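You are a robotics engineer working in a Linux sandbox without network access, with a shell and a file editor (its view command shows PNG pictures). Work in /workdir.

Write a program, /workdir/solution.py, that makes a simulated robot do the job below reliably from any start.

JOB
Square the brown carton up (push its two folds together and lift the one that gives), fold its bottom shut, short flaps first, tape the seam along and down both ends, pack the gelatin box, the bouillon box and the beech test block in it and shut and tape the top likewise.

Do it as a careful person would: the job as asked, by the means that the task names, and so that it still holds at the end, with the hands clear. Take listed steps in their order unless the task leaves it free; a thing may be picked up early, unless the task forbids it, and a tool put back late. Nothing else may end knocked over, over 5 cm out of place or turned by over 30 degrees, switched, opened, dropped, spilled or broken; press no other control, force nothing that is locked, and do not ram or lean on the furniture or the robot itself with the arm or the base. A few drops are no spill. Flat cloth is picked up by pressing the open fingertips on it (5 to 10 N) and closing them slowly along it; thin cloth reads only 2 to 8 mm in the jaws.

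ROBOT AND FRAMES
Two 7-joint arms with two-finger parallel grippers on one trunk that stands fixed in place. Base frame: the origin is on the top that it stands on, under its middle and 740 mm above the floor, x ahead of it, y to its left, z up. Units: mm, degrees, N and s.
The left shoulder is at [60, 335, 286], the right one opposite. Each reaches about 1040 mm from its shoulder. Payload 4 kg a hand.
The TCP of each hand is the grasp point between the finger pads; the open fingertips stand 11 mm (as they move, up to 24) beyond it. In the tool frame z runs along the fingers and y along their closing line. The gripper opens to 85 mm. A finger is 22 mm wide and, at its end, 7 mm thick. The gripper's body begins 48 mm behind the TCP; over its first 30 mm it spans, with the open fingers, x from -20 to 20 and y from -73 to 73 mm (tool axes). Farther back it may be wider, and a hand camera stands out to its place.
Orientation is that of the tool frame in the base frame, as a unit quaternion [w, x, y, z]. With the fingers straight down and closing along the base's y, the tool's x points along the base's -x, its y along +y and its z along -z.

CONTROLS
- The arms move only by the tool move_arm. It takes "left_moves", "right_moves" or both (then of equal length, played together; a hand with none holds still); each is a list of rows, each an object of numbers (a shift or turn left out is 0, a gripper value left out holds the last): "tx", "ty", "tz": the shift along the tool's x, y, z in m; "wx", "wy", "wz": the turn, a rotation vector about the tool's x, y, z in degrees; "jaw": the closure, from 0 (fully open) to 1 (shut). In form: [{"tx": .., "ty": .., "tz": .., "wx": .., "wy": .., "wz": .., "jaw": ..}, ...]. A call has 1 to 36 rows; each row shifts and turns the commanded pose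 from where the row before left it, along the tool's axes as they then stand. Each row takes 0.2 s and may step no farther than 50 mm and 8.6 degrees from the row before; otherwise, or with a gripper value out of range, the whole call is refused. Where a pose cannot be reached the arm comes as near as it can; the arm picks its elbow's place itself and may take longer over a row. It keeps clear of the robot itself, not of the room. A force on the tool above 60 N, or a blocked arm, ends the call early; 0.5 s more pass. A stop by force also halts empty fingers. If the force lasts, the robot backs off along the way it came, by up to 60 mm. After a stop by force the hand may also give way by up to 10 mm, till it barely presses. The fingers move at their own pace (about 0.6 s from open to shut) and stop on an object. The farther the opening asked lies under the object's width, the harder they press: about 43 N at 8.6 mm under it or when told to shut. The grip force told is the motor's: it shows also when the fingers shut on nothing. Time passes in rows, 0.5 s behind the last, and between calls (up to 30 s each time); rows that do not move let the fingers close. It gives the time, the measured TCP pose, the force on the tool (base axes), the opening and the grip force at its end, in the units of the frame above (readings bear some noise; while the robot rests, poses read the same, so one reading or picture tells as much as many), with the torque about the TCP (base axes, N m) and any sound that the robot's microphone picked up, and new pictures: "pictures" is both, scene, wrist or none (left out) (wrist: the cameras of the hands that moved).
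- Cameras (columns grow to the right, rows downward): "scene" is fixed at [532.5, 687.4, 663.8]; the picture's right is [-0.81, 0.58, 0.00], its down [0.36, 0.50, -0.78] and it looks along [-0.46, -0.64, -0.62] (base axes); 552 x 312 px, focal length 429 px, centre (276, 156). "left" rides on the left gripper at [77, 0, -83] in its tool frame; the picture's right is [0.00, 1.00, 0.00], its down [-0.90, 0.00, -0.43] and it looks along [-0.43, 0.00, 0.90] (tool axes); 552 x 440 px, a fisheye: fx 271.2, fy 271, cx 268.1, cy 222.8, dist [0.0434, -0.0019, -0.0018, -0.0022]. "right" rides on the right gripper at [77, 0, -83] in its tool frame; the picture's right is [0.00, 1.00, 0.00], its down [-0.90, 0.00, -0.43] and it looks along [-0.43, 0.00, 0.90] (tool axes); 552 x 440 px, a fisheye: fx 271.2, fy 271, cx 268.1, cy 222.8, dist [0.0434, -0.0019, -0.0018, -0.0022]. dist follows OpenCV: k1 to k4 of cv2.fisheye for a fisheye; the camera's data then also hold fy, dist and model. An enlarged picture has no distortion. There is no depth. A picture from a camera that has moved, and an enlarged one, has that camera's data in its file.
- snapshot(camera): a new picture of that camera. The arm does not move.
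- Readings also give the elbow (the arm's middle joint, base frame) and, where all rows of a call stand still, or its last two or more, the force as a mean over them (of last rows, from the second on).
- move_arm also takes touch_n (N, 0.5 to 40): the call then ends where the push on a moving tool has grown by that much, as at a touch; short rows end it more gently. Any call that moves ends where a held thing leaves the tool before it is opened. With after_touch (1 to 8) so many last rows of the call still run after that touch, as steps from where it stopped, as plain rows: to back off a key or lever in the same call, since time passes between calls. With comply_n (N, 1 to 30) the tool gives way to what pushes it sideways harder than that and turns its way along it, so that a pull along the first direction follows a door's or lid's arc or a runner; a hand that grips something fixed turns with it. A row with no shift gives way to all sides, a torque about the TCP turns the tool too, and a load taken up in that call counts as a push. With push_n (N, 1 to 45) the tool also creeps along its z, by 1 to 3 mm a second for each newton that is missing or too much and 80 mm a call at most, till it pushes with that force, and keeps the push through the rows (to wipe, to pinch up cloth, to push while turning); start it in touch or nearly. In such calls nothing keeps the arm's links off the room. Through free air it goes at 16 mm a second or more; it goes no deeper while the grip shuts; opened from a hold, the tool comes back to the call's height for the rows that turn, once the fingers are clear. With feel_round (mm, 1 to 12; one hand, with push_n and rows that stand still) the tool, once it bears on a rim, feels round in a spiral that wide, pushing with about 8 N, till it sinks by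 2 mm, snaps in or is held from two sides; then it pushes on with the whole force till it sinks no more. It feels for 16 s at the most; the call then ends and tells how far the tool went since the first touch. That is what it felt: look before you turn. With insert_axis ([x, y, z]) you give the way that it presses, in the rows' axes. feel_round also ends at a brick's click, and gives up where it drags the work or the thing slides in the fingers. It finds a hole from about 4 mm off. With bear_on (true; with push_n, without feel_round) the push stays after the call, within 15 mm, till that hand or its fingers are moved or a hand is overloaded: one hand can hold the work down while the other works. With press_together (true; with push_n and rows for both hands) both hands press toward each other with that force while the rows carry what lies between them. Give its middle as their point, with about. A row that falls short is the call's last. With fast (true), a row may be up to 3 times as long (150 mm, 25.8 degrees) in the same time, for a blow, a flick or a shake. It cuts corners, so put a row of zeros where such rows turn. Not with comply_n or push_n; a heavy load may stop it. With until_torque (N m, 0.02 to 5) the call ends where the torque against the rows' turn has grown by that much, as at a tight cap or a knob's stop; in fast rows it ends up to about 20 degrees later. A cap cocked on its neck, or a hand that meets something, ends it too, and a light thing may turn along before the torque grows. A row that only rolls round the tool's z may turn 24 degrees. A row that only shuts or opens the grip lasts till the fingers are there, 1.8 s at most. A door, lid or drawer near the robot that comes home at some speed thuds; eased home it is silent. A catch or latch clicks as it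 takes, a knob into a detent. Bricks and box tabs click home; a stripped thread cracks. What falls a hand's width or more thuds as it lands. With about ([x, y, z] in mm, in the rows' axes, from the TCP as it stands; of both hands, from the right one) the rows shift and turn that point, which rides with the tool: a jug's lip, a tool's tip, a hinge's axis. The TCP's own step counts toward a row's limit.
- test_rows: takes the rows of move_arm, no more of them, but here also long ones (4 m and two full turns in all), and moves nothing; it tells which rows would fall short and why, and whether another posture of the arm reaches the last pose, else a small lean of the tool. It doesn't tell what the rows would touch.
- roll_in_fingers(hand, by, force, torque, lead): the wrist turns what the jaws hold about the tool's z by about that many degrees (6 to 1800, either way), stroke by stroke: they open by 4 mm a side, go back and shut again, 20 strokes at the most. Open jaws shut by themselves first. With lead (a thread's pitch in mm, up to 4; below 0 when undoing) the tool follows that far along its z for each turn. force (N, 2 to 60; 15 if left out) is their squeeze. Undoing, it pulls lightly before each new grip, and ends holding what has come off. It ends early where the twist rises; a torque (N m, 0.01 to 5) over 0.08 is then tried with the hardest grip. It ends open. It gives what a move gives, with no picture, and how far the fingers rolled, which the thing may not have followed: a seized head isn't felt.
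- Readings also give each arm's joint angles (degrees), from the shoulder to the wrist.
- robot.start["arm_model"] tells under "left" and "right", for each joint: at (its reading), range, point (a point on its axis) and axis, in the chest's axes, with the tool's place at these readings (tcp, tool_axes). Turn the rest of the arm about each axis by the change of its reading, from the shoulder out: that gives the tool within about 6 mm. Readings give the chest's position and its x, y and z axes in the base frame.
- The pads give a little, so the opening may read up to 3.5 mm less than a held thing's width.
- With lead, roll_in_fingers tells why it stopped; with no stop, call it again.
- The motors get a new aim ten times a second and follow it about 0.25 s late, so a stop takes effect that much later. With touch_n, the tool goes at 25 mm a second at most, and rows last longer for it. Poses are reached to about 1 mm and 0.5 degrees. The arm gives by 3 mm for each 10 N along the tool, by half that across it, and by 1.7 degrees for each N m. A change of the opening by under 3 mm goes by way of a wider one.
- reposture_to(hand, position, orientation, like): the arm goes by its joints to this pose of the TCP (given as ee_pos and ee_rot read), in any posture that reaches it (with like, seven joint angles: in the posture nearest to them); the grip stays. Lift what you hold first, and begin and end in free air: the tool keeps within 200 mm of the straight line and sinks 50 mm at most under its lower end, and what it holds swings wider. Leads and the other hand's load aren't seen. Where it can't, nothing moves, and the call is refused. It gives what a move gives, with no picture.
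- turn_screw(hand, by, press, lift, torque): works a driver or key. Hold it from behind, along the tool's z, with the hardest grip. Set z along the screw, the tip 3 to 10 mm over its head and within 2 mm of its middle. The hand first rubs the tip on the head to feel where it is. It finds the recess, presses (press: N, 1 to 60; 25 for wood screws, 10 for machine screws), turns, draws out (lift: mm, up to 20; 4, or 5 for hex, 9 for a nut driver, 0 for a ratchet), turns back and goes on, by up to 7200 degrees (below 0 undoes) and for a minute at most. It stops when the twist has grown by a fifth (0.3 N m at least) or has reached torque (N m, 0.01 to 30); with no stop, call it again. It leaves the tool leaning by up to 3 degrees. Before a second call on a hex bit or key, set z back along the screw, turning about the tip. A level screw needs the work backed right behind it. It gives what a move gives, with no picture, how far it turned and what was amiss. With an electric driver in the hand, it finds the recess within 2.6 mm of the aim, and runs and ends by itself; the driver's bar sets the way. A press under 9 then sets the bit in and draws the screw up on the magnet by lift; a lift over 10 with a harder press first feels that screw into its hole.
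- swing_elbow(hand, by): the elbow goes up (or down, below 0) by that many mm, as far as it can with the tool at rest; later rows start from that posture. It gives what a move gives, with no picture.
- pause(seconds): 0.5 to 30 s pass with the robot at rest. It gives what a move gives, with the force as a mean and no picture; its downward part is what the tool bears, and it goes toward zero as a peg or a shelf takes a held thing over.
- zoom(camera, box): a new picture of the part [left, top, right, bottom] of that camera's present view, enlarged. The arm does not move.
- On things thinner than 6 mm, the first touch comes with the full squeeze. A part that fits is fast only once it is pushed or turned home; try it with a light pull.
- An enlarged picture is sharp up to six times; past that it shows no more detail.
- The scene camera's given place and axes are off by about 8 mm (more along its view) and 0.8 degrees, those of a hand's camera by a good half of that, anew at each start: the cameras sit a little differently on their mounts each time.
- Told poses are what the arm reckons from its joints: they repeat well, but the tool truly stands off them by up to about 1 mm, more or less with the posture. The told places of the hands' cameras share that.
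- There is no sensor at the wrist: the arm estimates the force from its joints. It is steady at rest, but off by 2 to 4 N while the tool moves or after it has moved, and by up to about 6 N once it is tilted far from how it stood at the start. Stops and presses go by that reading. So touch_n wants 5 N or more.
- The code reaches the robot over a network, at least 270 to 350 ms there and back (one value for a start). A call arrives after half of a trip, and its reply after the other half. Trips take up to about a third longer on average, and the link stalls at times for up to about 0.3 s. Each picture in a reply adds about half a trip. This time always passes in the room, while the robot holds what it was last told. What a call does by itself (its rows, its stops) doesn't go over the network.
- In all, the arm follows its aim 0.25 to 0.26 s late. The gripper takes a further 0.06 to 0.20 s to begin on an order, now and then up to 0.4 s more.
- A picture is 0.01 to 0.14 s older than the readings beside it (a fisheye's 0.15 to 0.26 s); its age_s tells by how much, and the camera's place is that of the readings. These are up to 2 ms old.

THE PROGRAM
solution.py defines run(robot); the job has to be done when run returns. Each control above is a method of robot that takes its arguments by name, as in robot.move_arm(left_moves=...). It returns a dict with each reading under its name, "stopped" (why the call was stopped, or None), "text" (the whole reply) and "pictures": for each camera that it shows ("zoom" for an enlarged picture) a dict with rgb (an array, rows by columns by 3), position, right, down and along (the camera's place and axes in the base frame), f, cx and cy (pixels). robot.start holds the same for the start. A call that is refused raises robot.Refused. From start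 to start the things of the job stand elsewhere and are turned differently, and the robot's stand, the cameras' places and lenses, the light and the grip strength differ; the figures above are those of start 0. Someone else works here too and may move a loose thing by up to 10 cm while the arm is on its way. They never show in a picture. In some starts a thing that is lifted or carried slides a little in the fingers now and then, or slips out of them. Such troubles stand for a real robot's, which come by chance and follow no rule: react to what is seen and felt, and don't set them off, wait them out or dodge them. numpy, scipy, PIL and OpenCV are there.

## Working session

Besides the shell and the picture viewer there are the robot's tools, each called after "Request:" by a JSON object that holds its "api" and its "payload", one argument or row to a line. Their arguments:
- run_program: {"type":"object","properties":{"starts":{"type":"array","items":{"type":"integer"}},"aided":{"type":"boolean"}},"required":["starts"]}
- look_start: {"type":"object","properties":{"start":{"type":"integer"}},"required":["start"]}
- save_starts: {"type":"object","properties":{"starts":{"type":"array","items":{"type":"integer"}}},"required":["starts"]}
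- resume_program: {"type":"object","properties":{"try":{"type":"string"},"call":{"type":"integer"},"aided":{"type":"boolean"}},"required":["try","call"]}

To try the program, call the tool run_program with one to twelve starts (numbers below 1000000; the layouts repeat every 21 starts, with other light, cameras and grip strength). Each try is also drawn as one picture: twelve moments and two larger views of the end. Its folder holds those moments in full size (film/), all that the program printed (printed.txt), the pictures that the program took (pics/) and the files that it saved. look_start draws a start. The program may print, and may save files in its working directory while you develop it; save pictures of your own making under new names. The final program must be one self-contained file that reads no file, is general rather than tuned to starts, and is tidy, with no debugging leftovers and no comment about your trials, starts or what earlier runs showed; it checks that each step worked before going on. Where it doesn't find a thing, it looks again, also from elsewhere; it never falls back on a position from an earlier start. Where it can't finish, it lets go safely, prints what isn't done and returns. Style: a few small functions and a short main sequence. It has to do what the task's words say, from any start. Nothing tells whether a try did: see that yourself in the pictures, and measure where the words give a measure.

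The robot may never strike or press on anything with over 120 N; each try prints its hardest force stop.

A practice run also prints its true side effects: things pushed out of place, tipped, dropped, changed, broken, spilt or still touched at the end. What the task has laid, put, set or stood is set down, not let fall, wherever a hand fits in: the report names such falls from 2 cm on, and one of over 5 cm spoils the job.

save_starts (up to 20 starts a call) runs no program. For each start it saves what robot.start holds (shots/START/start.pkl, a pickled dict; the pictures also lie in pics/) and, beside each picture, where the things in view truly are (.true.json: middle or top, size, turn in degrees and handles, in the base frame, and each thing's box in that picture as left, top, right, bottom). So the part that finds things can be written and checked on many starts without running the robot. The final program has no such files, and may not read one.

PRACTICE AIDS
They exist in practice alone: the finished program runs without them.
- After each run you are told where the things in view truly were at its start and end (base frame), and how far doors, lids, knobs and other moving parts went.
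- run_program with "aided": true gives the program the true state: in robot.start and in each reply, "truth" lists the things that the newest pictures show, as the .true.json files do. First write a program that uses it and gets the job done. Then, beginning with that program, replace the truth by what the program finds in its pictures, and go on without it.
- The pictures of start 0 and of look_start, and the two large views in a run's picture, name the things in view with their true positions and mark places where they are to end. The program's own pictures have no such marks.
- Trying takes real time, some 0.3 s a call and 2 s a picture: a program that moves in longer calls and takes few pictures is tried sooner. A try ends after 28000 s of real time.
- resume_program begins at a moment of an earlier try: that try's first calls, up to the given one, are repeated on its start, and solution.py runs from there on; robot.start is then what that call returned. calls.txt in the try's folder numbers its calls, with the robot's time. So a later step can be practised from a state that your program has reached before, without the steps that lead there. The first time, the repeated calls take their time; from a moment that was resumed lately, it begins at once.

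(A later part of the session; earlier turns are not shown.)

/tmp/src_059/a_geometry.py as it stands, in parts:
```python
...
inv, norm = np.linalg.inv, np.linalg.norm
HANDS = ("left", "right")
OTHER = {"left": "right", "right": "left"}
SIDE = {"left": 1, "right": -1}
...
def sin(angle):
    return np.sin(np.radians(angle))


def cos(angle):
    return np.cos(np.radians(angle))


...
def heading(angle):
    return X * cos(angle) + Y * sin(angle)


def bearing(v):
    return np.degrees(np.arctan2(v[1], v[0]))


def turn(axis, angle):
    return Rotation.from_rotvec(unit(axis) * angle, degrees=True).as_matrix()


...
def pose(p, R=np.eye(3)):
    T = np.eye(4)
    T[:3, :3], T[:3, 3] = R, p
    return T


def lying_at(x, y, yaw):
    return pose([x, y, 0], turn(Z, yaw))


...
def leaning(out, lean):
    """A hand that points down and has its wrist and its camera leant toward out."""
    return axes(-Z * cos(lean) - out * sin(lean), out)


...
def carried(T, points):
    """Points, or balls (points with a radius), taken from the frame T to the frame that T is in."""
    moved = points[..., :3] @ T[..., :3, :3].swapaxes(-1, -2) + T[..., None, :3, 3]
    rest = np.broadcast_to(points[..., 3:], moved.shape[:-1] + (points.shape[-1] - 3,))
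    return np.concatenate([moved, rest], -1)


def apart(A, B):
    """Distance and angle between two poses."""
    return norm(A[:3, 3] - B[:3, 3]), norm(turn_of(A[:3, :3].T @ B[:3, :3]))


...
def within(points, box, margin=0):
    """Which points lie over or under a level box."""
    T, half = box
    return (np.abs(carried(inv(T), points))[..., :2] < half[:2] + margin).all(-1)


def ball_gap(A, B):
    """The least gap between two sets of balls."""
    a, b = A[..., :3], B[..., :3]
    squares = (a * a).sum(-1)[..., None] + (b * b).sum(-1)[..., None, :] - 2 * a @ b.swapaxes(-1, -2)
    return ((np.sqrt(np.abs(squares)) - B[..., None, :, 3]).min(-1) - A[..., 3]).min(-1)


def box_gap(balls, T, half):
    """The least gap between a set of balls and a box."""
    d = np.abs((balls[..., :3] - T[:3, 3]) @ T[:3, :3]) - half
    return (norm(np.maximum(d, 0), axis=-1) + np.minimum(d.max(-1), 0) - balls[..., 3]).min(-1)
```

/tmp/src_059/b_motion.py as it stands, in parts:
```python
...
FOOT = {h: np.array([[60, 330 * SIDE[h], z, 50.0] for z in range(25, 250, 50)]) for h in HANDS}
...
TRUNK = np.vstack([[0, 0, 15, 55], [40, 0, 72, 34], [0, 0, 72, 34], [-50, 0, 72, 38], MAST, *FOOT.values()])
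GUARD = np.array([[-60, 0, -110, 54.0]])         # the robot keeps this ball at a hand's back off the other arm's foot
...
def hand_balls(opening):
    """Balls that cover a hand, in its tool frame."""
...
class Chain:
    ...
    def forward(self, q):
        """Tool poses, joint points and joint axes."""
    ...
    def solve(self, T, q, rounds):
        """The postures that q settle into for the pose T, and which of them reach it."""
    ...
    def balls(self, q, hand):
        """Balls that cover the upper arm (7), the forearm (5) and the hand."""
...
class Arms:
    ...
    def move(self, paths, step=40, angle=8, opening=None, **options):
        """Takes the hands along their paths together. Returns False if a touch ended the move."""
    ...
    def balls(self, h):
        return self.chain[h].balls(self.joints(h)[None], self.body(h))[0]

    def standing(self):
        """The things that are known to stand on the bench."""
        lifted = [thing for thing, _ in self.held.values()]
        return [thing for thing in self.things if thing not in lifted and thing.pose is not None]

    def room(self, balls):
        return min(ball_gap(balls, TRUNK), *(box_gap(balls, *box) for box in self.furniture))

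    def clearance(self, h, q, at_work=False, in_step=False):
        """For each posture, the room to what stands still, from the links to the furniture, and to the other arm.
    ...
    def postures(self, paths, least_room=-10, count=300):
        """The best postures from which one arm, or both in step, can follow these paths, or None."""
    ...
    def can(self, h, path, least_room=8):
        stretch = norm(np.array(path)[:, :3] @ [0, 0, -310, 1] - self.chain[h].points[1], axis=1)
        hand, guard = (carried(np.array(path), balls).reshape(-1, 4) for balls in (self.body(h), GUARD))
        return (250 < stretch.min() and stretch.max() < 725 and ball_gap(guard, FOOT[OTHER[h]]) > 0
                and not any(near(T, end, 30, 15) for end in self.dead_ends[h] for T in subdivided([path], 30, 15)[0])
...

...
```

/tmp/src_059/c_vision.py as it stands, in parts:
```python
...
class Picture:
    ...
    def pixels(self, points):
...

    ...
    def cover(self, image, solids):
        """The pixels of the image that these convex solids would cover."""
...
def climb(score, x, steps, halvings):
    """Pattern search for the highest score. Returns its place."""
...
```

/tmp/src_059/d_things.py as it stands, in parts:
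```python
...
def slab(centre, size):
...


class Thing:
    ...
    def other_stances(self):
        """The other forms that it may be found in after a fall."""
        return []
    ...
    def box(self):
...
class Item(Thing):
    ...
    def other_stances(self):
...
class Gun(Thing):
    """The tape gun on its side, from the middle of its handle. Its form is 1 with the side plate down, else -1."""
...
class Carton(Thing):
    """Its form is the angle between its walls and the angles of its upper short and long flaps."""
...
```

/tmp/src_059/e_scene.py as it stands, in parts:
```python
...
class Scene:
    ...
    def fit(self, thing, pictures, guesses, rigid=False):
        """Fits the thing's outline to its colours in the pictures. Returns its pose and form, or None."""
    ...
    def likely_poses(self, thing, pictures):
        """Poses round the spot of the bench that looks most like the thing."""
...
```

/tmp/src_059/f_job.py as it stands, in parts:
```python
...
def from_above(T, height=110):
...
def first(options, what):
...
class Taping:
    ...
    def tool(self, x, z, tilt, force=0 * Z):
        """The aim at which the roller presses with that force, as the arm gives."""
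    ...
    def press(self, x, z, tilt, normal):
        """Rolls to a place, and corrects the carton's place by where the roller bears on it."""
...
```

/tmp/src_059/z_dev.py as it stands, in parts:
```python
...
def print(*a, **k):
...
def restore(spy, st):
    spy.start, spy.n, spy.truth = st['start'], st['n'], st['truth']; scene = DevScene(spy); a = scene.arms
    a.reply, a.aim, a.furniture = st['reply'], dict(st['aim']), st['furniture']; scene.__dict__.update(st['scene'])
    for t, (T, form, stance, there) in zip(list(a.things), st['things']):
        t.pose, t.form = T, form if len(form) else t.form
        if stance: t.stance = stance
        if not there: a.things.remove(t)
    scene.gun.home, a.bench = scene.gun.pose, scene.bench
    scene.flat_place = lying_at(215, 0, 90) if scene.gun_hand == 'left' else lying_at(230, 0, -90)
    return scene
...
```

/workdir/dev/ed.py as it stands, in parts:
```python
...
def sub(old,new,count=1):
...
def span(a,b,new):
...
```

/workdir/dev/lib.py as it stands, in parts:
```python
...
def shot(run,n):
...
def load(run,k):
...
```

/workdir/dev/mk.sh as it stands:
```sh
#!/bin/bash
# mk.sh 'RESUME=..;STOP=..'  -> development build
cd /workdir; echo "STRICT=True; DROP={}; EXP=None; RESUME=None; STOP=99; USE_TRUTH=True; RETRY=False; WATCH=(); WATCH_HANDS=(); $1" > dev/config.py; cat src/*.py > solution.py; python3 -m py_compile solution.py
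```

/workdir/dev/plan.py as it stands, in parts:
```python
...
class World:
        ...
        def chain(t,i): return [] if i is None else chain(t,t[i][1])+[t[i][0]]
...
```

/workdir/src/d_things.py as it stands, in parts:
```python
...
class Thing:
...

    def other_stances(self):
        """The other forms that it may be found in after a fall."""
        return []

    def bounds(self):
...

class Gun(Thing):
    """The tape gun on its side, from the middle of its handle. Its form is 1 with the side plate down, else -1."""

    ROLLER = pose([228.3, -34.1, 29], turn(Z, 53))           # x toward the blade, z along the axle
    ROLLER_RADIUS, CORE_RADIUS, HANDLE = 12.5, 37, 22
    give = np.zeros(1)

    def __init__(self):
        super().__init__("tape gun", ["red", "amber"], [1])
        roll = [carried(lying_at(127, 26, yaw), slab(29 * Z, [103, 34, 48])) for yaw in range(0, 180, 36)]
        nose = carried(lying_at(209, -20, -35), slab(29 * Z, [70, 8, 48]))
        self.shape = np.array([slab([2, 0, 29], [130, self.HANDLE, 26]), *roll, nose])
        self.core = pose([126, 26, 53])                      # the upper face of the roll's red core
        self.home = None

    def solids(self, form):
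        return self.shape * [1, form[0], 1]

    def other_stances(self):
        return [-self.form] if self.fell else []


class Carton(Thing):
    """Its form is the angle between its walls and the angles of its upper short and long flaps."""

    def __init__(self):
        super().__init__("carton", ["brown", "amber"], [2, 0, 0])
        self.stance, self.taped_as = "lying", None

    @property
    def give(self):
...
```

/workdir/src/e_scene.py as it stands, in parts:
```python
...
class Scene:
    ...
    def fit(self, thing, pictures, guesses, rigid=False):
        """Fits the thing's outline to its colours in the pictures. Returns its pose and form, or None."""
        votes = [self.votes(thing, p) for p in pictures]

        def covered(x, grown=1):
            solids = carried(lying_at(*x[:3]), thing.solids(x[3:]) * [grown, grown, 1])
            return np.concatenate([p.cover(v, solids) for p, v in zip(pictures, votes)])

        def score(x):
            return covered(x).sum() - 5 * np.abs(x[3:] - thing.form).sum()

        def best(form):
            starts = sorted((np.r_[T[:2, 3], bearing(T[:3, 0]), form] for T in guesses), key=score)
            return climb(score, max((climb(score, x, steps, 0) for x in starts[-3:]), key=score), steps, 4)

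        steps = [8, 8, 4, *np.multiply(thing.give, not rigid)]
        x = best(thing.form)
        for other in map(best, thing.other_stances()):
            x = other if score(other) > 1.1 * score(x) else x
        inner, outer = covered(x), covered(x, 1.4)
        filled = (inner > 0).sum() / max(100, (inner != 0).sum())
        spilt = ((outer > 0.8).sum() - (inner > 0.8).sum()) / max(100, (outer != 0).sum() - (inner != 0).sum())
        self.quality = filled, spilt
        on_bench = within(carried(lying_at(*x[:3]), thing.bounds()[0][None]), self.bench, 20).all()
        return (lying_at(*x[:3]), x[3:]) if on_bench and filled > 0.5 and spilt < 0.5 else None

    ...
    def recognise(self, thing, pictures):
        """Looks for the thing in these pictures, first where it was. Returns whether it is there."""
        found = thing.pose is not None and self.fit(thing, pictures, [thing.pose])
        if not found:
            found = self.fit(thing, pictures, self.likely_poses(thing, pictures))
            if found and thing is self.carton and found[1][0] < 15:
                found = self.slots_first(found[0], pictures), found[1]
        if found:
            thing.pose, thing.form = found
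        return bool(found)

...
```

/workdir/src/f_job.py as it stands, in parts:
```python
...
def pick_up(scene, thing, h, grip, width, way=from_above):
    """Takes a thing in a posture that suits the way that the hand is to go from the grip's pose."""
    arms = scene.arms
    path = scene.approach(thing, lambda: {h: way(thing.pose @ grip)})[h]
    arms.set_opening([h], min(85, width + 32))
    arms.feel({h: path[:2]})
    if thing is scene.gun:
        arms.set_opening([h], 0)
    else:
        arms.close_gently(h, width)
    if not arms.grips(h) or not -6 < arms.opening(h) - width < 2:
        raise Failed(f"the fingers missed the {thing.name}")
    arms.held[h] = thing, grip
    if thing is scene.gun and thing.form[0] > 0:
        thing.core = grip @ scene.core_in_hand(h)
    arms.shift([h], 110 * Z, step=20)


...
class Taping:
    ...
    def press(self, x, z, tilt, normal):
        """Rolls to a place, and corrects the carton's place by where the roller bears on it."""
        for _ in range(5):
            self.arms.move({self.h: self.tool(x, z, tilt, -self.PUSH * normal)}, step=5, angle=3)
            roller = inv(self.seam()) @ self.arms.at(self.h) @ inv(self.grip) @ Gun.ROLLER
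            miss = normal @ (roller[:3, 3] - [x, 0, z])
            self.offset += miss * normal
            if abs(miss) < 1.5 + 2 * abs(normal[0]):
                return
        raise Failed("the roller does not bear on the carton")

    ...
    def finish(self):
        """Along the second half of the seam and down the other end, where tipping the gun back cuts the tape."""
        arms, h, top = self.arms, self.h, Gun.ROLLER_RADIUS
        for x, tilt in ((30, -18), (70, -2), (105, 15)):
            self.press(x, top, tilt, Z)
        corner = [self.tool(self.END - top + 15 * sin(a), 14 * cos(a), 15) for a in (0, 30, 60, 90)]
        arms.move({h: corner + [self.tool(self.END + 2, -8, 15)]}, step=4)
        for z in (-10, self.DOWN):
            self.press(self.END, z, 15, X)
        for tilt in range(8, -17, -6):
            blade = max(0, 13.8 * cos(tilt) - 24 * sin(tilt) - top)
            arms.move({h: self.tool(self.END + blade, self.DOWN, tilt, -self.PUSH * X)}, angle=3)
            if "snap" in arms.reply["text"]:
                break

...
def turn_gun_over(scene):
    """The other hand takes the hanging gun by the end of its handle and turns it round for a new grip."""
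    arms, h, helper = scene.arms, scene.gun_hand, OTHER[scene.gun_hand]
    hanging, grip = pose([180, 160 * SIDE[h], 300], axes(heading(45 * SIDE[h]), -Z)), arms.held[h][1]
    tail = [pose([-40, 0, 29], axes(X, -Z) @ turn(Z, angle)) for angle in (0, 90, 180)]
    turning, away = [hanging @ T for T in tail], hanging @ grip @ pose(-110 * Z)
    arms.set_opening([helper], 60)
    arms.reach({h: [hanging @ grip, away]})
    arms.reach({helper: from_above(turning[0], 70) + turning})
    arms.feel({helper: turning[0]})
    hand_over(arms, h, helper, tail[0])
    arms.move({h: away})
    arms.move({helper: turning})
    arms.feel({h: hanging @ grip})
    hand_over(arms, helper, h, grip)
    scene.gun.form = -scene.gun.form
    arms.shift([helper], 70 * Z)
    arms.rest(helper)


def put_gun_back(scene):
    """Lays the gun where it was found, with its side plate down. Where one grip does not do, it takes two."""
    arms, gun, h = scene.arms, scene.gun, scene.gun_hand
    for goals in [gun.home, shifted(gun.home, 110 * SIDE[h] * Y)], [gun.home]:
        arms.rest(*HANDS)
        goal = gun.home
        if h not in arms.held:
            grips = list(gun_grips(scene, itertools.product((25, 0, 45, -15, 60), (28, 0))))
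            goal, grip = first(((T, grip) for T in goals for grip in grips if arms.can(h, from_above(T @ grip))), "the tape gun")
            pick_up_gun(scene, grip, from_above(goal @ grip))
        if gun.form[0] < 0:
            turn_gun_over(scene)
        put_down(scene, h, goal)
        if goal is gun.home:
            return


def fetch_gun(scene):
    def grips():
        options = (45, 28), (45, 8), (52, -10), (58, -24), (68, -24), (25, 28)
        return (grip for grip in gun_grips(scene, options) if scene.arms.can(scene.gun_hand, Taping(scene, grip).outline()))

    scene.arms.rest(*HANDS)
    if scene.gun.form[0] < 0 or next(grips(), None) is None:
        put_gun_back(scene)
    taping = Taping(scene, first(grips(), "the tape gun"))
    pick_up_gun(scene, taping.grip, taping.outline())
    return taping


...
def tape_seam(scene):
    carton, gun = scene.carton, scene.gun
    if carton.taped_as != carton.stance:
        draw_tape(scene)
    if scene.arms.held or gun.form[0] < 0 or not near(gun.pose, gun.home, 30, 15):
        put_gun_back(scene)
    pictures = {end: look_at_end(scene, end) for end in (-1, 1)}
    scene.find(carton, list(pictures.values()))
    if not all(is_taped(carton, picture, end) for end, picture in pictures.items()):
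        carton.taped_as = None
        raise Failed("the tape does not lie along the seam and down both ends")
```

```bash
cd /workdir; cat dev/holds.py | head -30; python3 dev/holds.py '05[2-9]*' | tail -30 | cut -c1-220; cat dev/dry2.py | head -60
```

```text
import re,glob,sys
for f in sorted(sum((glob.glob(f'/workdir/runs/{g}/log.txt') for g in sys.argv[1:]),[])):
    st={};out=[]
    for l in open(f):
        m=re.match(r'\s*#(\d+) t=(\d+)',l)
        if 'left the fingers' in l and l[0] in 'M<' and st:
            h=list(st)[0]; s=st.pop(h); out.append(f"{s['k']} {t-s['t']}s OUT")
        if not m: continue
        t=int(m[2])
        for h,p,o,F in re.findall(r'([lr])\[([^]]*)\] F\[[^]]*\] w=([\d.-]+)/(\d+)',l):
            z=float(p.split()[2]);o=float(o);F=int(F)
            if h not in st and F>6 and 20<o<62 and z<45: st[h]=dict(t=t,z=z,k='gun' if o<30 else 'bou' if o<48 else 'gel' if o<56 else 'blk',last=z)
            elif h in st and F<2 and 'left the tool' not in l: s=st.pop(h); out.append(f"{s['k']} {t-s['t']}s {s['last']-s['z']:+.0f}")
            elif h in st: st[h]['last']=z
    if out: print(f[14:-8],' | '.join(out))
057_start28 gel 16s -0 | bou 26s +0 | blk 19s -0 | blk 20s +0
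057_start30 gel 24s +0 | bou 17s +0 | blk 16s +0
057_start33 gel 22s -0 | bou 18s +4 | blk 20s +0 | gun 3s OUT | gun 111s +8 | gel 22s +7 | bou 24s +6 | blk 27s +4
057_start35 gel 14s +0 | bou 17s -0 | gun 20s OUT
057_start37 bou 5s OUT | bou 15s -0 | blk 5s OUT | blk 4s +0
057_start39 gel 13s -0 | blk 18s -0 | gun 123s +0 | gel 25s +7 | bou 24s +6 | blk 28s +4
057_start40 gel 16s +0 | bou 26s -0 | blk 18s +0 | gun 114s +0 | gel 26s +7 | bou 26s -0 | bou 24s +7 | blk 29s +4
058_start24 gel 23s -0 | bou 29s +0 | blk 19s +0 | gun 32s +0
058_start29 gel 22s +0 | bou 26s +0 | blk 23s +0 | gun 32s -0
058_start31 gel 29s -0 | gel 30s +0 | gel 30s +0 | gel 32s +0
058_start32 bou 15s +0 | blk 24s +0 | gun 111s -0
058_start34 gel 20s +0 | bou 19s +0 | blk 15s +0 | gun 136s +6
058_start36 gel 24s +0 | bou 26s -0 | blk 20s +0
058_start44 gel 27s -0 | bou 21s +0 | blk 13s +0 | gun 35s +2
058_start48 gel 22s -0 | bou 22s -0 | blk 19s +0 | gun 34s -0
058_start51 gel 25s +0 | bou 16s -0 | blk 19s +0 | gun 32s -0
058_start56 gel 17s -1 | bou 18s -0 | gun 142s +0 | gun 18s -0 | gun 18s -1 | gun 18s -1
058_start58 bou 17s +0 | blk 26s +0 | gun 33s -0
059_start31 gel 26s -0 | bou 21s +0 | blk 17s -0 | gun 134s -1 | gel 26s +7 | bou 26s +7 | blk 9s +111 | blk 14s +0 | blk 30s +7 | gun 118s +344
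059_start38 gel 45s +0 | bou 22s +0 | blk 24s +0 | gun 134s +1 | gel 24s +7 | bou 8s +110 | bou 23s +6 | blk 31s +4 | gun 107s +340
059_start42 gel 25s -0 | bou 21s -0 | blk 25s +0 | gun 115s +0 | gel 9s +109 | gel 25s +0 | gel 26s +7 | bou 25s +8 | blk 24s +4 | gun 101s +344
059_start43 bou 23s +0 | blk 27s +0 | gun 119s -0 | gel 24s -0 | gel 27s +7 | bou 28s +7 | blk 16s +110
059_start44 gel 27s +0 | bou 25s -0 | blk 17s +2 | gun 173s OUT
059_start45 gel 29s -0 | bou 25s +0 | blk 19s +0 | gun 137s +1 | gel 20s +7 | bou 33s +7 | blk 30s +4 | gun 129s +3 | gun 136s -0 | gun 109s +339
059_start46 gel 16s +0 | bou 20s +0 | blk 22s +0 | gun 125s OUT | gun 14s -5 | gel 24s +7 | bou 26s +7 | blk 30s +4 | gun 116s +344
059_start47 gel 17s +0 | bou 21s +0 | blk 11s OUT | blk 15s +0 | gun 131s +1 | gel 26s +7 | bou 3s OUT | bou 25s +7 | blk 27s +7 | gun 115s +356
059_start48 gel 22s +0 | bou 21s +0 | blk 18s +0 | gun 110s +6 | gun 115s +1 | gel 11s +109 | bou 32s +11 | blk 27s +6 | gun 102s +336 | bou 2s +0 | bou 1s +0
059_start49 gel 17s +0 | bou 25s -0 | blk 22s +0 | gun 137s -1
059_start50 gel 17s -0 | bou 28s -0 | blk 21s +0 | gun 133s -0 | gel 26s +7 | bou 26s +7 | blk 28s +7 | gun 107s +341
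059_start56 gel 17s -1 | bou 20s -0 | gun 139s +2 | gun 144s -0 | gel 27s +7 | bou 8s +110 | bou 24s +14 | blk 33s +0 | blk 34s +0 | blk 31s +0
"""python3 dev/dry2.py RUNGLOB STEP [STOP]  |  python3 dev/dry2.py survey START"""
import sys,glob,pickle
for f in sorted(glob.glob('/workdir/src/*.py')): exec(compile(open(f).read(),f,'exec'))
class Dry:
    class Refused(Exception): pass
    def __init__(s,start,reply):
        s.start=start;s.s=dict(reply,text='',stopped=None);s.ch={h:Chain(start['arm_model'][h],np.array(start['chest position'])) for h in HANDS}
    def set(s,h,q,T):
        *v,w=Rotation.from_matrix(T[:3,:3]).as_quat();s.s[h+'_joint angles']=list(q);s.s[h+'_ee_pos']=list(T[:3,3]);s.s[h+'_ee_rot']=[w,*v]
    def move_arm(s,**kw):
        s.s['text']=''
        for h in HANDS:
            rows=kw.get(h+'_moves')
            if not rows: continue
            w,*v=s.s[h+'_ee_rot'];T=pose(s.s[h+'_ee_pos'],Rotation.from_quat([*v,w]).as_matrix());q=np.array([s.s[h+'_joint angles']])
            for r in rows:
                T=T@pose([1000*r.get(k,0) for k in('tx','ty','tz')],Rotation.from_rotvec([r.get(k,0) for k in('wx','wy','wz')],degrees=True).as_matrix())
                q,ok=s.ch[h].solve(T,q,30)
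                if not ok[0]: s.s['text']=f'!!!! {h} SHORT'
                bystanders(h,T)
                if 'jaw' in r:
                    s.s[h+'_grip_width']=round(85*(1-r['jaw']),1);f=sys._getframe()
                    while f:
                        if f.f_code.co_name=='hand_over' and r['jaw']==1: s.s[h+'_grip_width']=22;s.s[h+'_finger_force']=40
                        if f.f_code.co_name=='pick_up' and s.s[h+'_grip_width']<f.f_locals['width']: s.s[h+'_grip_width']=f.f_locals['width'];s.s[h+'_finger_force']=10
                        f=f.f_back
            s.set(h,q[0],T);n=len(rows)
        s.s['clock']+=0.2*n+0.8
        B=[s.ch[h].balls(np.array([s.s[h+'_joint angles']]),hand_balls(s.s[h+'_grip_width']))[0] for h in HANDS]
        g=min(ball_gap(*B),*[ball_gap(b[3:],TRUNK) for b in B])
        if g<10: s.s['text']+=f' !!!! gap {g:.0f}'
        if sys._getframe(3).f_code.co_name=='finish' and sys._getframe(3).f_locals.get('tilt')==2: s.s['text']+=' snap'
        return dict(s.s)
    def reposture_to(s,hand,position,orientation,like):
        s.s['clock']+=1.5+np.abs(np.array(like)-s.s[hand+'_joint angles']).max()/35
        w,*v=orientation;s.set(hand,like,pose(position,Rotation.from_quat([*v,w]).as_matrix()));return dict(s.s)
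NEAR={}
def bystanders(h,T):
    f=sys._getframe();L={}
    while f: L[f.f_code.co_name]=f.f_locals;f=f.f_back
    if 'attempt' not in L: return
    scene=L['attempt']['scene'];mine=[L[k]['thing'] for k in('pick_up','put_down') if k in L]
    sets={'hand':carried(T,scene.arms.body(h))};c=scene.carton
    if 'roll_over' in L and 'paths' in L['roll_over'] and len(L['move']['paths'][h])>5:
        S=c.solids(c.form);P=np.vstack([np.linspace(S[:,i],S[:,j],12).reshape(-1,3) for i,j in((0,4),(3,7),(2,6),(0,2),(4,6))])
        sets['carton']=np.c_[carried(T@inv(L['roll_over']['paths'][h][2])@c.pose,P),np.zeros(len(P))]
    for t in scene.arms.standing():
        if t is not c and t not in mine:
            for k,B in sets.items():
                g=box_gap(B,*t.box());key=(scene.step,k[0]+h[0],t.name[:3])
                if g<NEAR.get(key,15): NEAR[key]=round(g)
def give(s,h): return np.array([0,8*SIDE[h],6.])
Arms.give=give
def is_taped(*a): return True
DevScene.is_packed=lambda s,i,p: s.arms.things.remove(i) or True
def press(self,x,z,tilt,normal): self.arms.move({self.h:self.tool(x,z,tilt)},step=5,angle=3)
Taping.press=press
DevScene.fit=lambda s,t,p,g,**k:(g[len(g)//2],t.form) if p[0] is None else Scene.fit(s,t,p,g)
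_reach=Arms.best_postures
def reach(s,paths):
```

```bash
cd /workdir; cat dev/ed.py; python3 - <<'E'
import sys; sys.path.insert(0,'dev')
exec(open('dev/lib.py').read())
import re
ims=[]
for run,ns,c in (('059_start45',[667,669,671,673,676,678,680,682],(422,-159,49)),('059_start48',[587,589,591,593,599,601,603,605,608],(234,157,46))):
    row=[]
    for n in ns:
        p=shot(run,n); u,v=p.pixels(np.array(c,float))
        if 90<u<670 and 60<v<460: row.append(cv2.resize(cv2.getRectSubPix(p.rgb,(200,200),(float(u),float(v))),(260,260)))
    row=(row[-5:]+[np.zeros((260,260,3),np.uint8)]*5)[:5]; ims.append(np.hstack(row))
cv2.imwrite('/tmp/a.png',np.vstack(ims)[...,::-1])
E
```

```text
import glob
def sub(old,new,count=1):
    hits=[f for f in glob.glob('/workdir/src/*.py') if old in open(f).read()]
    assert len(hits)==1,(hits,old[:70])
    s=open(hits[0]).read();assert count==0 or s.count(old)==count,(s.count(old),old[:70]);open(hits[0],'w').write(s.replace(old,new))
def span(a,b,new):
    hits=[f for f in glob.glob('/workdir/src/[a-y]*.py') if a in open(f).read()]
    assert len(hits)==1,(hits,a[:70])
    s=open(hits[0]).read();assert s.count(a)==1,a;i=s.index(a);j=s.index(b,i) if b else len(s);open(hits[0],'w').write(s[:i]+new+s[j:])
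```

View /tmp/a.png

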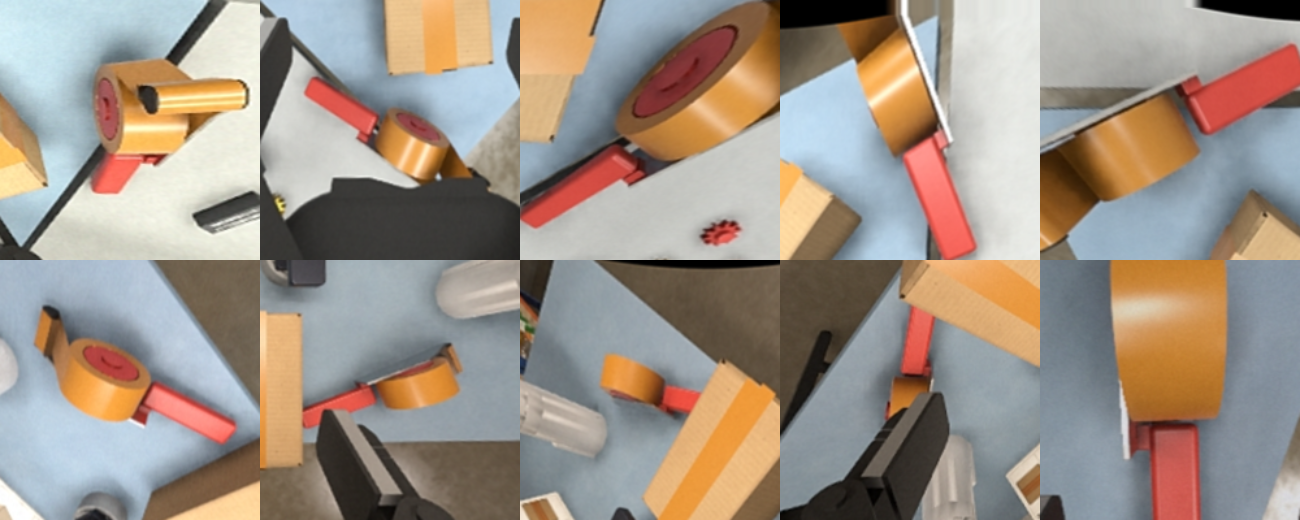

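```bash
cd /workdir; python3 - <<'E'
import sys; sys.path.insert(0,'dev')
from ed import *
sub('''        for x, tilt in ((30, -18), (70, -2), (105, 15)):
            self.press(x, top, tilt, Z)
        corner = [self.tool(self.END - top + 15 * sin(a), 14 * cos(a), 15) for a in (0, 30, 60, 90)]
        arms.move({h: corner + [self.tool(self.END + 2, -8, 15)]}, step=4)
''','''        for x, tilt in ((30, -18), (62, -2), (85, 13)):
            self.press(x, top, tilt, Z)
        corner = [self.tool(self.END - top + 15 * sin(a), 14 * cos(a), 15) for a in (0, 30, 60, 90)]
        arms.move({h: [self.tool(108, top, 15, -self.PUSH * Z), *corner, self.tool(self.END + 2, -8, 15)]}, step=4)
''')
sub('''        for _ in range(5):
            self.arms.move({self.h: self.tool(x, z, tilt, -self.PUSH * normal)}, step=5, angle=3)
''','''        give, _ = apart(self.tool(x, z, tilt), self.tool(x, z, tilt, -self.PUSH * normal))
        for _ in range(6):
            self.arms.move({self.h: self.tool(x, z, tilt, -self.PUSH * normal)}, step=5, angle=3)
''')
sub("if abs(miss) < 1.5 + 2 * abs(normal[0]):","if abs(miss) < give / 4:")
span('class Gun(Thing):','class Carton(Thing):','''class Gun(Thing):
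    """The tape gun, from the middle of its handle. Its form is its roll and pitch from lying with the side plate down."""

    ROLLER = pose([228.3, -34.1, 29], turn(Z, 53))           # x toward the blade, z along the axle
    ROLLER_RADIUS, CORE_RADIUS, HANDLE = 12.5, 37, 22
    give = np.zeros(2)

    def __init__(self):
        super().__init__("tape gun", ["red", "amber"], [0, 0])
        roll = [carried(lying_at(127, 26, yaw), slab(0 * Z, [103, 34, 48])) for yaw in range(0, 180, 36)]
        nose = carried(lying_at(209, -20, -35), slab(0 * Z, [70, 8, 48]))
        self.shape = np.array([slab(2 * X, [130, self.HANDLE, 26]), *roll, nose])
        self.core = pose([126, 26, 53])                      # the upper face of the roll's red core
        self.home = None

    def solids(self, form):
        shape = self.shape @ (turn(Y, form[1]) @ turn(X, form[0])).T
        return shape + max(29, -shape[..., 2].min()) * Z

    def stances(self):
        return [(0, 0), (90, -7), (-90, -19), (180, 0)]


''')
sub('''    def other_stances(self):
        """The other forms that it may be found in after a fall."""
        return []
''','''    def stances(self):
        """The forms that it may be found in after a fall, the likeliest first."""
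        return [self.form]
''')
sub('''    def other_stances(self):
        sizes = list(itertools.permutations(self.form))[1:] if self.fell else []
        return [size for size in sizes if (size[0] > size[1]) == (self.form[0] > self.form[1])]
''','''    def stances(self):
        return [size for size in itertools.permutations(self.form) if (size[0] > size[1]) == (self.form[0] > self.form[1])]
''')
E
cat > /tmp/t.py <<'E'
import sys; sys.path.insert(0,'dev')
exec(open('dev/lib.py').read())
import re,time
for run in sys.argv[1:]:
    L=open(f'runs/{run}/log.txt').read().split('\n'); k=int(sorted(glob.glob(f'/workdir/runs/{run}/state*'))[-1][-6:-4]); done=set()
    for a,b in zip(L,L[1:]):
        if a.startswith('TRUE GUN') and b.startswith('see tape gun'):
            v=eval(a[9:]); ns=eval(re.search(r'\[.*?\]',b)[0])
            if (len(ns),tuple(v['centre'])) in done: continue
            done.add((len(ns),tuple(v['centre'])))
            sc=load(run,k); g=sc.gun; g.form=np.zeros(2); P=[shot(run,n) for n in ns]
            if k>15: sc.arms.things=sc.arms.things[:2]; sc.carton.form=np.array([90.,90,90])
            votes=[sc.votes(g,p) for p in P]; G=sc.likely_poses(g,P); out=[]
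            def score(x):
                S=carried(lying_at(*x[:3]),g.solids(x[3:])); return sum(p.cover(v,S).sum() for p,v in zip(P,votes))
            t=time.time()
            for form in g.stances():
                starts=sorted((np.r_[T[:2,3],bearing(T[:3,0]),form] for T in G),key=score)
                x=climb(score,max((climb(score,x,[8,8,4,0,0],0) for x in starts[-3:]),key=score),[8,8,4,0,0],3)
                c=carried(lying_at(*x[:3]),g.solids(x[3:]).mean((0,1))[None])[0]
                out.append(f'{score(x):.0f}@{x[0]:.0f},{x[1]:.0f},{x[2]:.0f}')
            print(run[-2:],len(ns),v['handles'][0],v['yaw'],v['tilt'],'|',*out,f'{time.time()-t:.0f}s')
E
export OMP_NUM_THREADS=1; python3 /tmp/t.py 059_start{31,44,45} & python3 /tmp/t.py 059_start{46,47,48}; wait
```

```text
31 8 [-51.0, 143.0, 29.0] -10.0 0 | 9115@-48,143,-8 2478@-54,145,-2 6895@-54,144,-1 4860@-49,151,9 1s
44 8 [352.0, -430.0, 29.0] 88.0 0 | 18120@354,-427,89 7340@350,-427,96 10644@351,-427,97 8904@388,-185,-105 1s
45 8 [383.0, -243.0, 32.0] 65.0 90 | -4576@387,-241,50 10205@388,-235,66 15591@386,-239,65 -4036@466,-82,-120 1s
45 4 [383.0, -243.0, 32.0] 65.0 90 | -1723@300,-109,-52 -1290@244,-47,-56 -360@374,-258,66 -359@253,-51,-63 0s
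45 1 [383.0, -243.0, 32.0] 65.0 90 | 5937@431,-153,63 10315@411,-178,65 6862@417,-165,65 6919@415,-150,75 0s
46 1 [-211.0, 542.0, 29.0] -149.0 0 | 6327@-324,322,74 3493@-398,386,42 3132@-227,532,-147 4252@-219,368,152 0s
46 1 [-246.0, 513.0, 29.0] -125.0 0 | 10750@-254,506,-125 7368@-249,512,-120 3560@-390,274,58 5691@-254,496,-107 0s
46 8 [-93.0, 267.0, 29.0] -44.0 0 | 9125@-93,265,-42 2258@-102,279,-36 7286@-86,266,-33 5459@57,76,120 1s
47 8 [37.0, 67.0, 29.0] -3.0 0 | 6664@42,67,-4 4068@203,-112,100 1731@147,-103,81 3405@28,51,20 1s
47 1 [37.0, 67.0, 29.0] -3.0 0 | 6155@40,69,2 2482@203,149,-105 2932@48,57,10 5423@42,56,28 0s
48 8 [267.0, 73.0, 18.0] 111.0 90 | 2967@270,75,110 11354@267,74,112 6280@267,72,111 2282@262,82,121 1s
48 1 [267.0, 73.0, 18.0] 111.0 90 | 3277@267,83,104 7652@272,65,111 3878@268,76,111 3951@263,83,118 0s
48 8 [263.0, 72.0, 18.0] 113.0 90 | 3098@265,74,112 11181@261,74,113 6177@262,72,112 2350@258,80,124 1s
48 1 [263.0, 72.0, 18.0] 113.0 90 | 3330@262,82,106 7799@268,61,112 4292@264,75,113 4064@258,81,120 0s
48 8 [262.0, 72.0, 18.0] 113.0 90 | 3260@264,74,111 11448@262,73,113 6503@262,71,112 2517@258,80,123 1s
48 1 [262.0, 72.0, 18.0] 113.0 90 | 3373@261,82,106 7735@268,58,112 4671@264,74,113 4067@258,82,120 0s
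```

```bash
cd /workdir; python3 - <<'E'
import sys; sys.path.insert(0,'dev')
from ed import *
sub("for other in map(best, thing.other_stances()):","for other in map(best, thing.stances() if thing.fell else []):")
sub('''            x = other if score(other) > 1.1 * score(x) else x
''','''            x = other if score(other) > score(x) + 0.1 * abs(score(x)) else x
''')
sub('''        found = thing.pose is not None and self.fit(thing, pictures, [thing.pose])
        if not found:''','''        guesses = [thing.pose] + (self.likely_poses(thing, pictures) if thing.fell else [])
        found = thing.pose is not None and self.fit(thing, pictures, guesses)
        if not found:''')
sub("    if thing is scene.gun and thing.form[0] > 0:\n","    thing.fell = False\n    if thing is scene.gun and not thing.form.any():\n")
sub("    scene.gun.form = -scene.gun.form\n","    scene.gun.form = (180, 0) - scene.gun.form\n")
sub("        if gun.form[0] < 0:\n","        if gun.form.any():\n")
sub("    if scene.gun.form[0] < 0 or next","    if scene.gun.form.any() or next")
sub("or gun.form[0] < 0 or not near","or gun.form.any() or not near")
s=open('src/z_dev.py').read().replace("t.pose, t.form = T, form if len(form) else t.form","t.pose, t.form = T, form if len(form) == len(t.form) else t.form"); open('src/z_dev.py','w').write(s)
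s=open('dev/lib.py').read().replace("form if len(form) else","form if len(form)==len(t.form) else"); open('dev/lib.py','w').write(s)
E
dev/mk.sh ''; export OMP_NUM_THREADS=1; (python3 dev/carry.py 059_start42 17 18 v > /tmp/a.txt; python3 dev/carry.py 059_start56 10 11 v >/tmp/c.txt ) & python3 dev/carry.py 059_start50 17 18 v > /tmp/b.txt; wait; cat /tmp/[abc].txt | sed -E 's/\. / /g; s/ +/ /g'
```

```text
start42
 2.8s [230 364 146.] in 98.0 tilt 26.0 yaw 145 [ -42 38 -82 124 -140 -80 -32.]
 2.3s [184 220 149.] in 98.0 tilt 41.0 yaw 109 [ -22 46 -107 129 -139 -75 -33.]
 2.0s [107 -38 298.] in 143.0 tilt 80.0 yaw 146 [ -11 44 -125 118 -130 -57 -47.]
 1.7s [ 80 -71 282.] in 221.0 tilt 83.0 yaw 167 [ -8 46 -118 122 -125 -46 -55.]
 1.7s [ 74 -93 273.] in 248.0 tilt 90.0 yaw -179 [ -6 45 -116 126 -113 -38 -58.]
 2.8s [172 193 208.] in -46.0 tilt 31.0 yaw 112 [ -2 60 -96 106 -149 -98 -25.]
 2.6s [240 360 210.] in 88.0 tilt 35.0 yaw 123 [ -34 65 -95 105 -146 -111 -3.]
 1.9s [187 413 169.] in 88.0 tilt 21.0 yaw 141 [ -45 58 -79 115 -144 -100 -10.]
 1.8s [145 460 145.] in 141.0 tilt 10.0 yaw 164 [ -57 53 -65 117 -142 -93 -15.]
 1.9s [ 97 495 139.] in 183.0 tilt 0.0 yaw -172 [ -68 45 -48 117 -144 -86 -14.]
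reached 18 call 552 clock 1567 real 6
[17tap 21s edge1 tilt7 z355]
start50
 2.3s [-157 277 63.] in 243.0 tilt 5.0 yaw -81 [ 80 -80 -94 123 -43 64 -68.]
 2.2s [-26 222 114.] in 198.0 tilt 9.0 yaw -42 [ 58 -59 -91 134 -28 59 -84.]
 2.0s [ 62 134 178.] in 196.0 tilt 18.0 yaw -19 [ 39 -50 -73 138 -17 47 -88.]
 2.2s [ 88 99 204.] in 196.0 tilt 48.0 yaw 4 [ 32 -40 -50 137 -22 45 -98.]
 1.5s [ 96 75 215.] in 201.0 tilt 62.0 yaw 14 [ 30 -35 -41 136 -27 43 -105.]
 2.1s [105 -57 309.] in 213.0 tilt 92.0 yaw -11 [ 31 -25 -31 128 -47 34 -117.]
 1.7s [ 74 -76 286.] in 299.0 tilt 90.0 yaw -180 [ 19 -14 -37 127 -60 43 -116.]
 1.4s [ 72 -88 273.] in 316.0 tilt 90.0 yaw -179 [ 13 -8 -43 127 -65 42 -109.]
 2.2s [350 -66 328.] in 109.0 tilt 78.0 yaw 89 [ 11 21 -35 79 -19 70 -115.]
 2.7s [309 -25 292.] in 128.0 tilt 40.0 yaw -3 [ 14 0 -50 107 8 49 -82.]
 2.3s [212 67 218.] in 130.0 tilt 19.0 yaw -18 [ 15 -19 -64 132 8 41 -70.]
 2.7s [ 93 155 144.] in 135.0 tilt 13.0 yaw -21 [ 26 -52 -76 142 -25 49 -61.]
 2.4s [-16 217 109.] in 159.0 tilt 14.0 yaw -41 [ 50 -77 -71 136 -41 76 -50.]
 2.2s [-90 267 84.] in 194.0 tilt 13.0 yaw -69 [ 73 -85 -74 132 -48 80 -49.]
 2.5s [-287 426 139.] in 213.0 tilt 0.0 yaw -128 [104 -87 -75 117 -53 66 -40.]
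reached 18 call 487 clock 1405 real 16
[17tap 32s edge0 tilt11 z355]
start56
 2.2s [ 231 -418 140.] in 235.0 tilt 8.0 yaw 30 [-139 31 -52 136 -11 47 124.]
 2.3s [ 278 -357 165.] in 302.0 tilt 18.0 yaw 45 [-118 29 -62 132 -8 53 99.]
 1.7s [ 290 -334 179.] in 342.0 tilt 24.0 yaw 53 [-108 28 -67 127 -5 58 86.]
 2.3s [ 298 -315 197.] in 334.0 tilt 42.0 yaw 50 [-95 19 -67 120 -5 70 60.]
 2.0s [ 310 -293 213.] in 322.0 tilt 52.0 yaw 49 [-77 14 -63 113 -4 77 41.]
 2.3s [ 317 -272 224.] in 315.0 tilt 58.0 yaw 35 [-58 8 -62 108 1 83 16.]
 2.6s [ 319 -258 231.] in 313.0 tilt 57.0 yaw -4 [-39 1 -58 109 4 83 -15.]
 2.4s [ 322 -232 253.] in 310.0 tilt 49.0 yaw -20 [-21 -1 -56 107 9 85 -42.]
 2.7s [ 319 -171 307.] in 308.0 tilt 50.0 yaw -39 [ 4 11 -50 89 10 101 -76.]
 1.9s [300 -49 332.] in 313.0 tilt 49.0 yaw -21 [ 20 17 -52 77 12 102 -80.]
 1.9s [259 143 350.] in 329.0 tilt 54.0 yaw 16 [ 36 28 -52 61 12 96 -74.]
 1.9s [235 221 367.] in 251.0 tilt 73.0 yaw 41 [ 37 40 -54 44 2 100 -75.]
 1.7s [222 236 346.] in 236.0 tilt 90.0 yaw 92 [ 40 52 -49 32 -11 110 -71.]
 2.8s [238 -70 406.] in 306.0 tilt 56.0 yaw 37 [-33 -8 -57 83 -22 109 -9.]
 3.3s [ 246 -210 316.] in 310.0 tilt 25.0 yaw 18 [ -9 -44 -11 123 -14 81 18.]
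 2.4s [ 236 -379 269.] in 308.0 tilt 28.0 yaw 7 [ -6 -43 16 130 6 75 29.]
 2.5s [ 214 -447 225.] in 273.0 tilt 16.0 yaw 8 [ 10 -62 45 136 24 70 29.]
 2.5s [ 186 -485 139.] in 234.0 tilt 0.0 yaw 5 [ -0 -87 75 141 44 64 47.]
reached 11 call 240 clock 688 real 10
[10tap 41s edge0 tilt23 z429]
```

```bash
cd /workdir; cat > /tmp/g.py <<'E'
import sys; sys.path.insert(0,'dev')
exec(open('dev/lib.py').read())
import time
PATH={'A':('059_start42',17,[(97,495),(230,364),(184,220),(140,90),(172,193),(187,413)]),'B':('059_start50',17,[(-287,426),(-157,277),(-26,222),(62,134),(96,75),(212,67),(-90,267)]),'C':('059_start56',10,[(200,-480),(231,-418),(278,-357),(310,-293),(322,-232),(246,-210),(236,-379)])}
for name in sys.argv[1:]:
    run,k,pts=PATH[name]; sc=load(run,k); a=sc.arms; g=sc.gun; rs=np.random.RandomState(1); n=0; res=[]
    if k>15: a.things=a.things[:2]
    for h in HANDS:
        T=pose([350,420*SIDE[h],380],leaning(heading(45*SIDE[h]),0)); q=a.postures({h:[T]})[h]; a.reply[h+'_joint angles']=q; a.aim[h]=T; a.reply[h+'_grip_width']=85
    def ok(h,T,grip):
        hand=carried(T@grip,hand_balls(34)); return all(box_gap(hand,*t.box())>-3 for t in a.standing() if t is not g) and a.can(h,from_above(T@grip))
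    t0=time.time()
    while n<40:
        p=np.array(pts[rs.randint(len(pts))])+rs.randn(2)*45; T=lying_at(*p,rs.uniform(0,360))@pose([-89,-18,0])
        B=carried(T,g.balls())
        if a.room(B)<-3 or min(box_gap(B,*t.box()) for t in a.standing() if t is not g)<-3 or not within(np.r_[p,0][None],sc.bench,-10).all(): continue
        n+=1; g.pose=T; r=''
        for h in (sc.gun_hand,OTHER[sc.gun_hand]):
            for out in (X,-X):
                G=[pose([x,0,31],leaning(out,-lean)) for lean in (25,0,45,-20,60,-40) for x in (28,-24)]
                G=[grip for grip in G if ok(h,T,grip)]
                r+='H' if any(ok(h,g.home,grip) for grip in G) else 'g' if G else '.'
            r+=' '
        res.append(r)
        if 'H' not in r: print(name,p.round(),round(bearing(T[:3,0])),r)
    print(name,'direct',sum(r[0]=='H' for r in res),'turned',sum(r[0]!='H' and r[1]=='H' for r in res),f'{time.time()-t0:.0f}s')
E
export OMP_NUM_THREADS=1; python3 /tmp/g.py A C > /tmp/a.txt & python3 /tmp/g.py B; wait; cat /tmp/a.txt
```

```text
B [ 31. 170.] 30 .. gg 
B direct 39 turned 0 40s
A [ 73. 530.] 21 gg .. 
A [202. 323.] 51 gg gg 
A [139. 443.] 96 gg .. 
A [210. 101.] 16 gg gg 
A [153. 277.] -89 .. .. 
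A [191. 259.] 1 gg gg 
A [242. 313.] 3 gg gg 
A [ 78. 104.] 91 .. .. 
A [116. 222.] -30 .. .. 
A [210. 318.] 34 gg gg 
A [182. 200.] -24 gg gg 
A [183. 207.] -14 gg gg 
A [144. 160.] -37 gg gg 
A [211. 484.] 6 gg .. 
A direct 25 turned 1 26s
C [ 342. -369.] -156 gg .. 
C [ 220. -215.] -167 gg gg 
C [ 324. -309.] 143 gg gg 
C [ 237. -184.] -90 g. gg 
C [ 263. -244.] -127 gg gg 
C [ 200. -379.] -77 .. .. 
C [ 176. -163.] -170 gg gg 
C [ 163. -370.] -98 .. gg 
C direct 26 turned 6 21s
```

```bash
cd /workdir; sed -n '378,389p;418,426p' runs/059_start49/log.txt | sed -E 's/ +/ /g' | cut -c1-230; grep -n -B7 -A3 "forearm on" runs/059_start31/log.txt | sed -E 's/ +/ /g' | cut -c1-170 | head -14
```

```text
 #383 t=1155 hop r[ 350 -420 380] q=[-121 -19 -76 93 -18 92 0] off=2 
 #384 t=1157 l[349.8 419.6 379.9] F[-1 0 0] w=0.0/22 r[ 350.2 -419.6 380.1] F[0 0 1] w=0.0/20
 #385 t=1169 hop l[132 -43 275] q=[ 51 21 -55 99 33 77 -113] off=2 
 #386 t=1171 hop l[ 104 -126 261] q=[ 66 26 -47 95 42 72 -106] off=2 
 #387 t=1173 hop l[-10 -94 138] q=[ 77 47 -48 88 36 79 -125] off=2 
 #388 t=1176 hop l[ -61 -239 164] q=[ 92 46 -20 68 15 70 -157] off=1 
see gelatin box [389] ok=True q=[0.89, 0.0] 0.1s at [ -60. -236.5] -42.8 [85. 54. 30.] ERR [-0.3 0.4] 0.2 true form [85. 54. 30.]
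 #390 t=1181 l[ -60. -235.7 68.2] F[ 0 -1 1] w=0.0/22
 #391 t=1183 l[ -60.4 -236.2 53.6] F[0 1 3] w=0.0/16 stopped in row 8 (left hand): the force on the tool changed by as much as was asked; the commanded pose now lies on the row's line, as far along as the tool got
 #392 t=1187 l[ 0.6 -201.1 53.5] F[-1 1 1] w=0.0/22
 #393 t=1188 l[ 0.2 -200.9 57.7] F[-1 1 0] w=0.0/22 left hand : row 1 (row 1: the arm would meet the other arm; short by 32.0 mm and 0.0 degrees)
MISHAP a move ended early (out of reach). pack shift_item draw_out shift move
 #421 t=1282 l[350. 419.6 380.3] F[-1 0 0] w=0.0/14 r[ 349.7 -419.5 379.6] F[2 0 1] w=0.0/22
 #422 t=1293 hop l[225 -61 324] q=[ 44 27 -71 100 60 91 24] off=2 
 #423 t=1294 hop l[ 107 -140 260] q=[ 59 44 -74 86 58 95 28] off=3 
 #424 t=1296 hop l[ 28 -160 236] q=[ 73 51 -74 84 66 101 35] off=4 
 #425 t=1298 hop l[ -44 -231 204] q=[ 72 60 -77 66 58 91 45] off=0 
 #426 t=1299 hop l[ -44 -230 164] q=[ 72 61 -73 70 57 85 44] off=3 
see gelatin box [427] ok=True q=[0.9, 0.0] 0.1s at [ -44.5 -231. ] -42.8 [85. 54. 30.] ERR [ 0.3 -1.1] 0.2 true form [85. 54. 30.]
 #428 t=1302 l[ -43.7 -230.9 148.3] F[1 2 1] w=0.0/14 left hand : row 2 (row 2: the arm would meet the other arm; short by 12.0 mm and 0.0 degrees)
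MISHAP a move ended early (out of reach). pack shift_item draw_out feel move
468- #473 t=1428 l[275.4 -89.7 133.7] F[-1 0 1] w=25.3/0 r[175.4 -89. 134. ] F[-1 -2 -3] w=25.3/0
469- #474 t=1430 l[275.4 -90.6 234. ] F[0 0 0] w=25.3/0 r[174.9 -88.8 232.7] F[-2 -1 -2] w=25.3/0
470- #475 t=1432 l[275.3 -90.5 233.3] F[0 1 0] w=42.1/0 r[174.8 -88.8 233.1] F[-2 -1 -1] w=42.1/0
471- #476 t=1437 hop l[ 488 -229 552] q=[ -5 40 -74 82 -32 14 -58] off=2 
472- #477 t=1440 hop l[ 470 -200 435] q=[ -3 39 -84 98 -84 -29 -41] off=3 
473- #478 t=1444 hop l[227 60 230] q=[ -1 41 -97 113 -138 -77 -19] off=2 
474- #479 t=1449 hop r[ -99 -126 388] q=[ -18 47 -125 132 -21 46 63] off=1 
475: #480 t=1454 hop r[ -71 -114 554] q=[ -72 42 -136 139 -73 67 72] off=48 stopped (right hand): the arm was blocked (forearm on something outside); the commanded pose i
476- #481 t=1457 hop r[ -99 -126 388] q=[ -18 47 -125 132 -20 46 62] off=1 
477:MISHAP a move ended early (stopped (right hand): the arm was blocked (forearm on something outside); the commanded pose is now the measured one). fold_flaps bend_flap
478- #482 t=1460 l[227.8 59.4 300.4] F[-1 -1 -1] w=42.1/0 hardest press of base, trunk or arm so far: 59 N stops so far: 1
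479- #483 t=1462 r[ -38.8 -139.2 421.3] F[-5 -6 3] w=42.1/0 hardest press of base, trunk or arm so far: 59 N stops so far: 1
480- #484 t=1467 hop l[ 447 -190 504] q=[ 39 8 -14 100 -63 2 -33] off=3 
```

```bash
cd /workdir; grep "#480" runs/059_start31/log.txt | cut -c170-260; python3 - <<'E'
import sys; sys.path.insert(0,'dev')
exec(open('dev/lib.py').read())
sc=load('059_start49',13); a=sc.arms
a.reply['right_joint angles']=[-121,-19,-76,93,-18,92,0]; a.reply['left_grip_width']=0
for q,p in (([92,46,-20,68,15,70,-157],[0,-201,58]),([72,61,-73,70,57,85,44],[-44,-231,148])):
    ch=a.chain['left']; T=ch.forward(np.array([q],float))[0][0]; T[:3,3]=p; q=ch.solve(T,np.array([q],float),30)[0]
    B=ch.balls(q,hand_balls(0))[0]; O=a.balls('right')
    D=norm(B[:,None,:3]-O[None,:,:3],axis=2)-B[:,None,3]-O[None,:,3]; print(a.clearance('left',q,True),np.unravel_index(D.argmin(),D.shape),T[:3,0],ball_gap(carried(T,GUARD),FOOT['right']),ball_gap(carried(T,GUARD),O), ball_gap(B,FOOT['right']))
print(O[:12,:3].round())
sc=load('059_start31',16); a=sc.arms; ch=a.chain['right']; q=np.array([[-72,42,-136,139,-73,67,72.]]); B=ch.balls(q,hand_balls(42))[0]; print(B[[0,6,7,8,9,10,11,-1,-3]].round(), a.clearance('right',q)); print([round(box_gap(B,*f)) for f in a.furniture], ball_gap(B[3:],TRUNK))
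q0=np.array([-18,47,-125,132,-21,46,63.]); print(ch.balls(q0[None],hand_balls(42))[0][[6,11]].round())
E
```

```text
 pose is now the measured one [ -42.   61. -146.  140.  -87.   18.   75.]
[[ 32.6 123.2  12.6]] (np.int64(11), np.int64(1)) [0.7 0.7 0. ] 28.727294568732617 58.19629345301081 32.56824360604034
[[ 14.3 137.3  27.6]] (np.int64(10), np.int64(3)) [-1.  0.  0.] 9.226028277274281 -8.220941944065018 48.06572767963573
[[  55. -327.  286.]
 [  67. -306.  352.]
 [  79. -285.  418.]
 [  90. -265.  484.]
 [ 102. -244.  550.]
 [ 113. -223.  616.]
 [ 125. -202.  682.]
 [ 170. -246.  683.]
 [ 215. -290.  684.]
 [ 260. -333.  686.]
 [ 306. -377.  687.]
 [ 351. -421.  689.]]
[[  55. -332.  286.   62.]
 [ 130. -600.  601.   62.]
 [ 140. -539.  587.   55.]
 [ 150. -479.  572.   45.]
 [ 159. -418.  557.   42.]
 [ 169. -358.  542.   42.]
 [ 178. -298.  528.   52.]
 [ 138. -269.  532.   48.]
 [  65. -218.  540.   40.]] [[-11.7 -11.7 417. ]]
[-12, 783, 360, 287, 177] 63.84908079802527
[[ 344. -439.  577.   62.]
 [ 166. -183.  535.   52.]]
```

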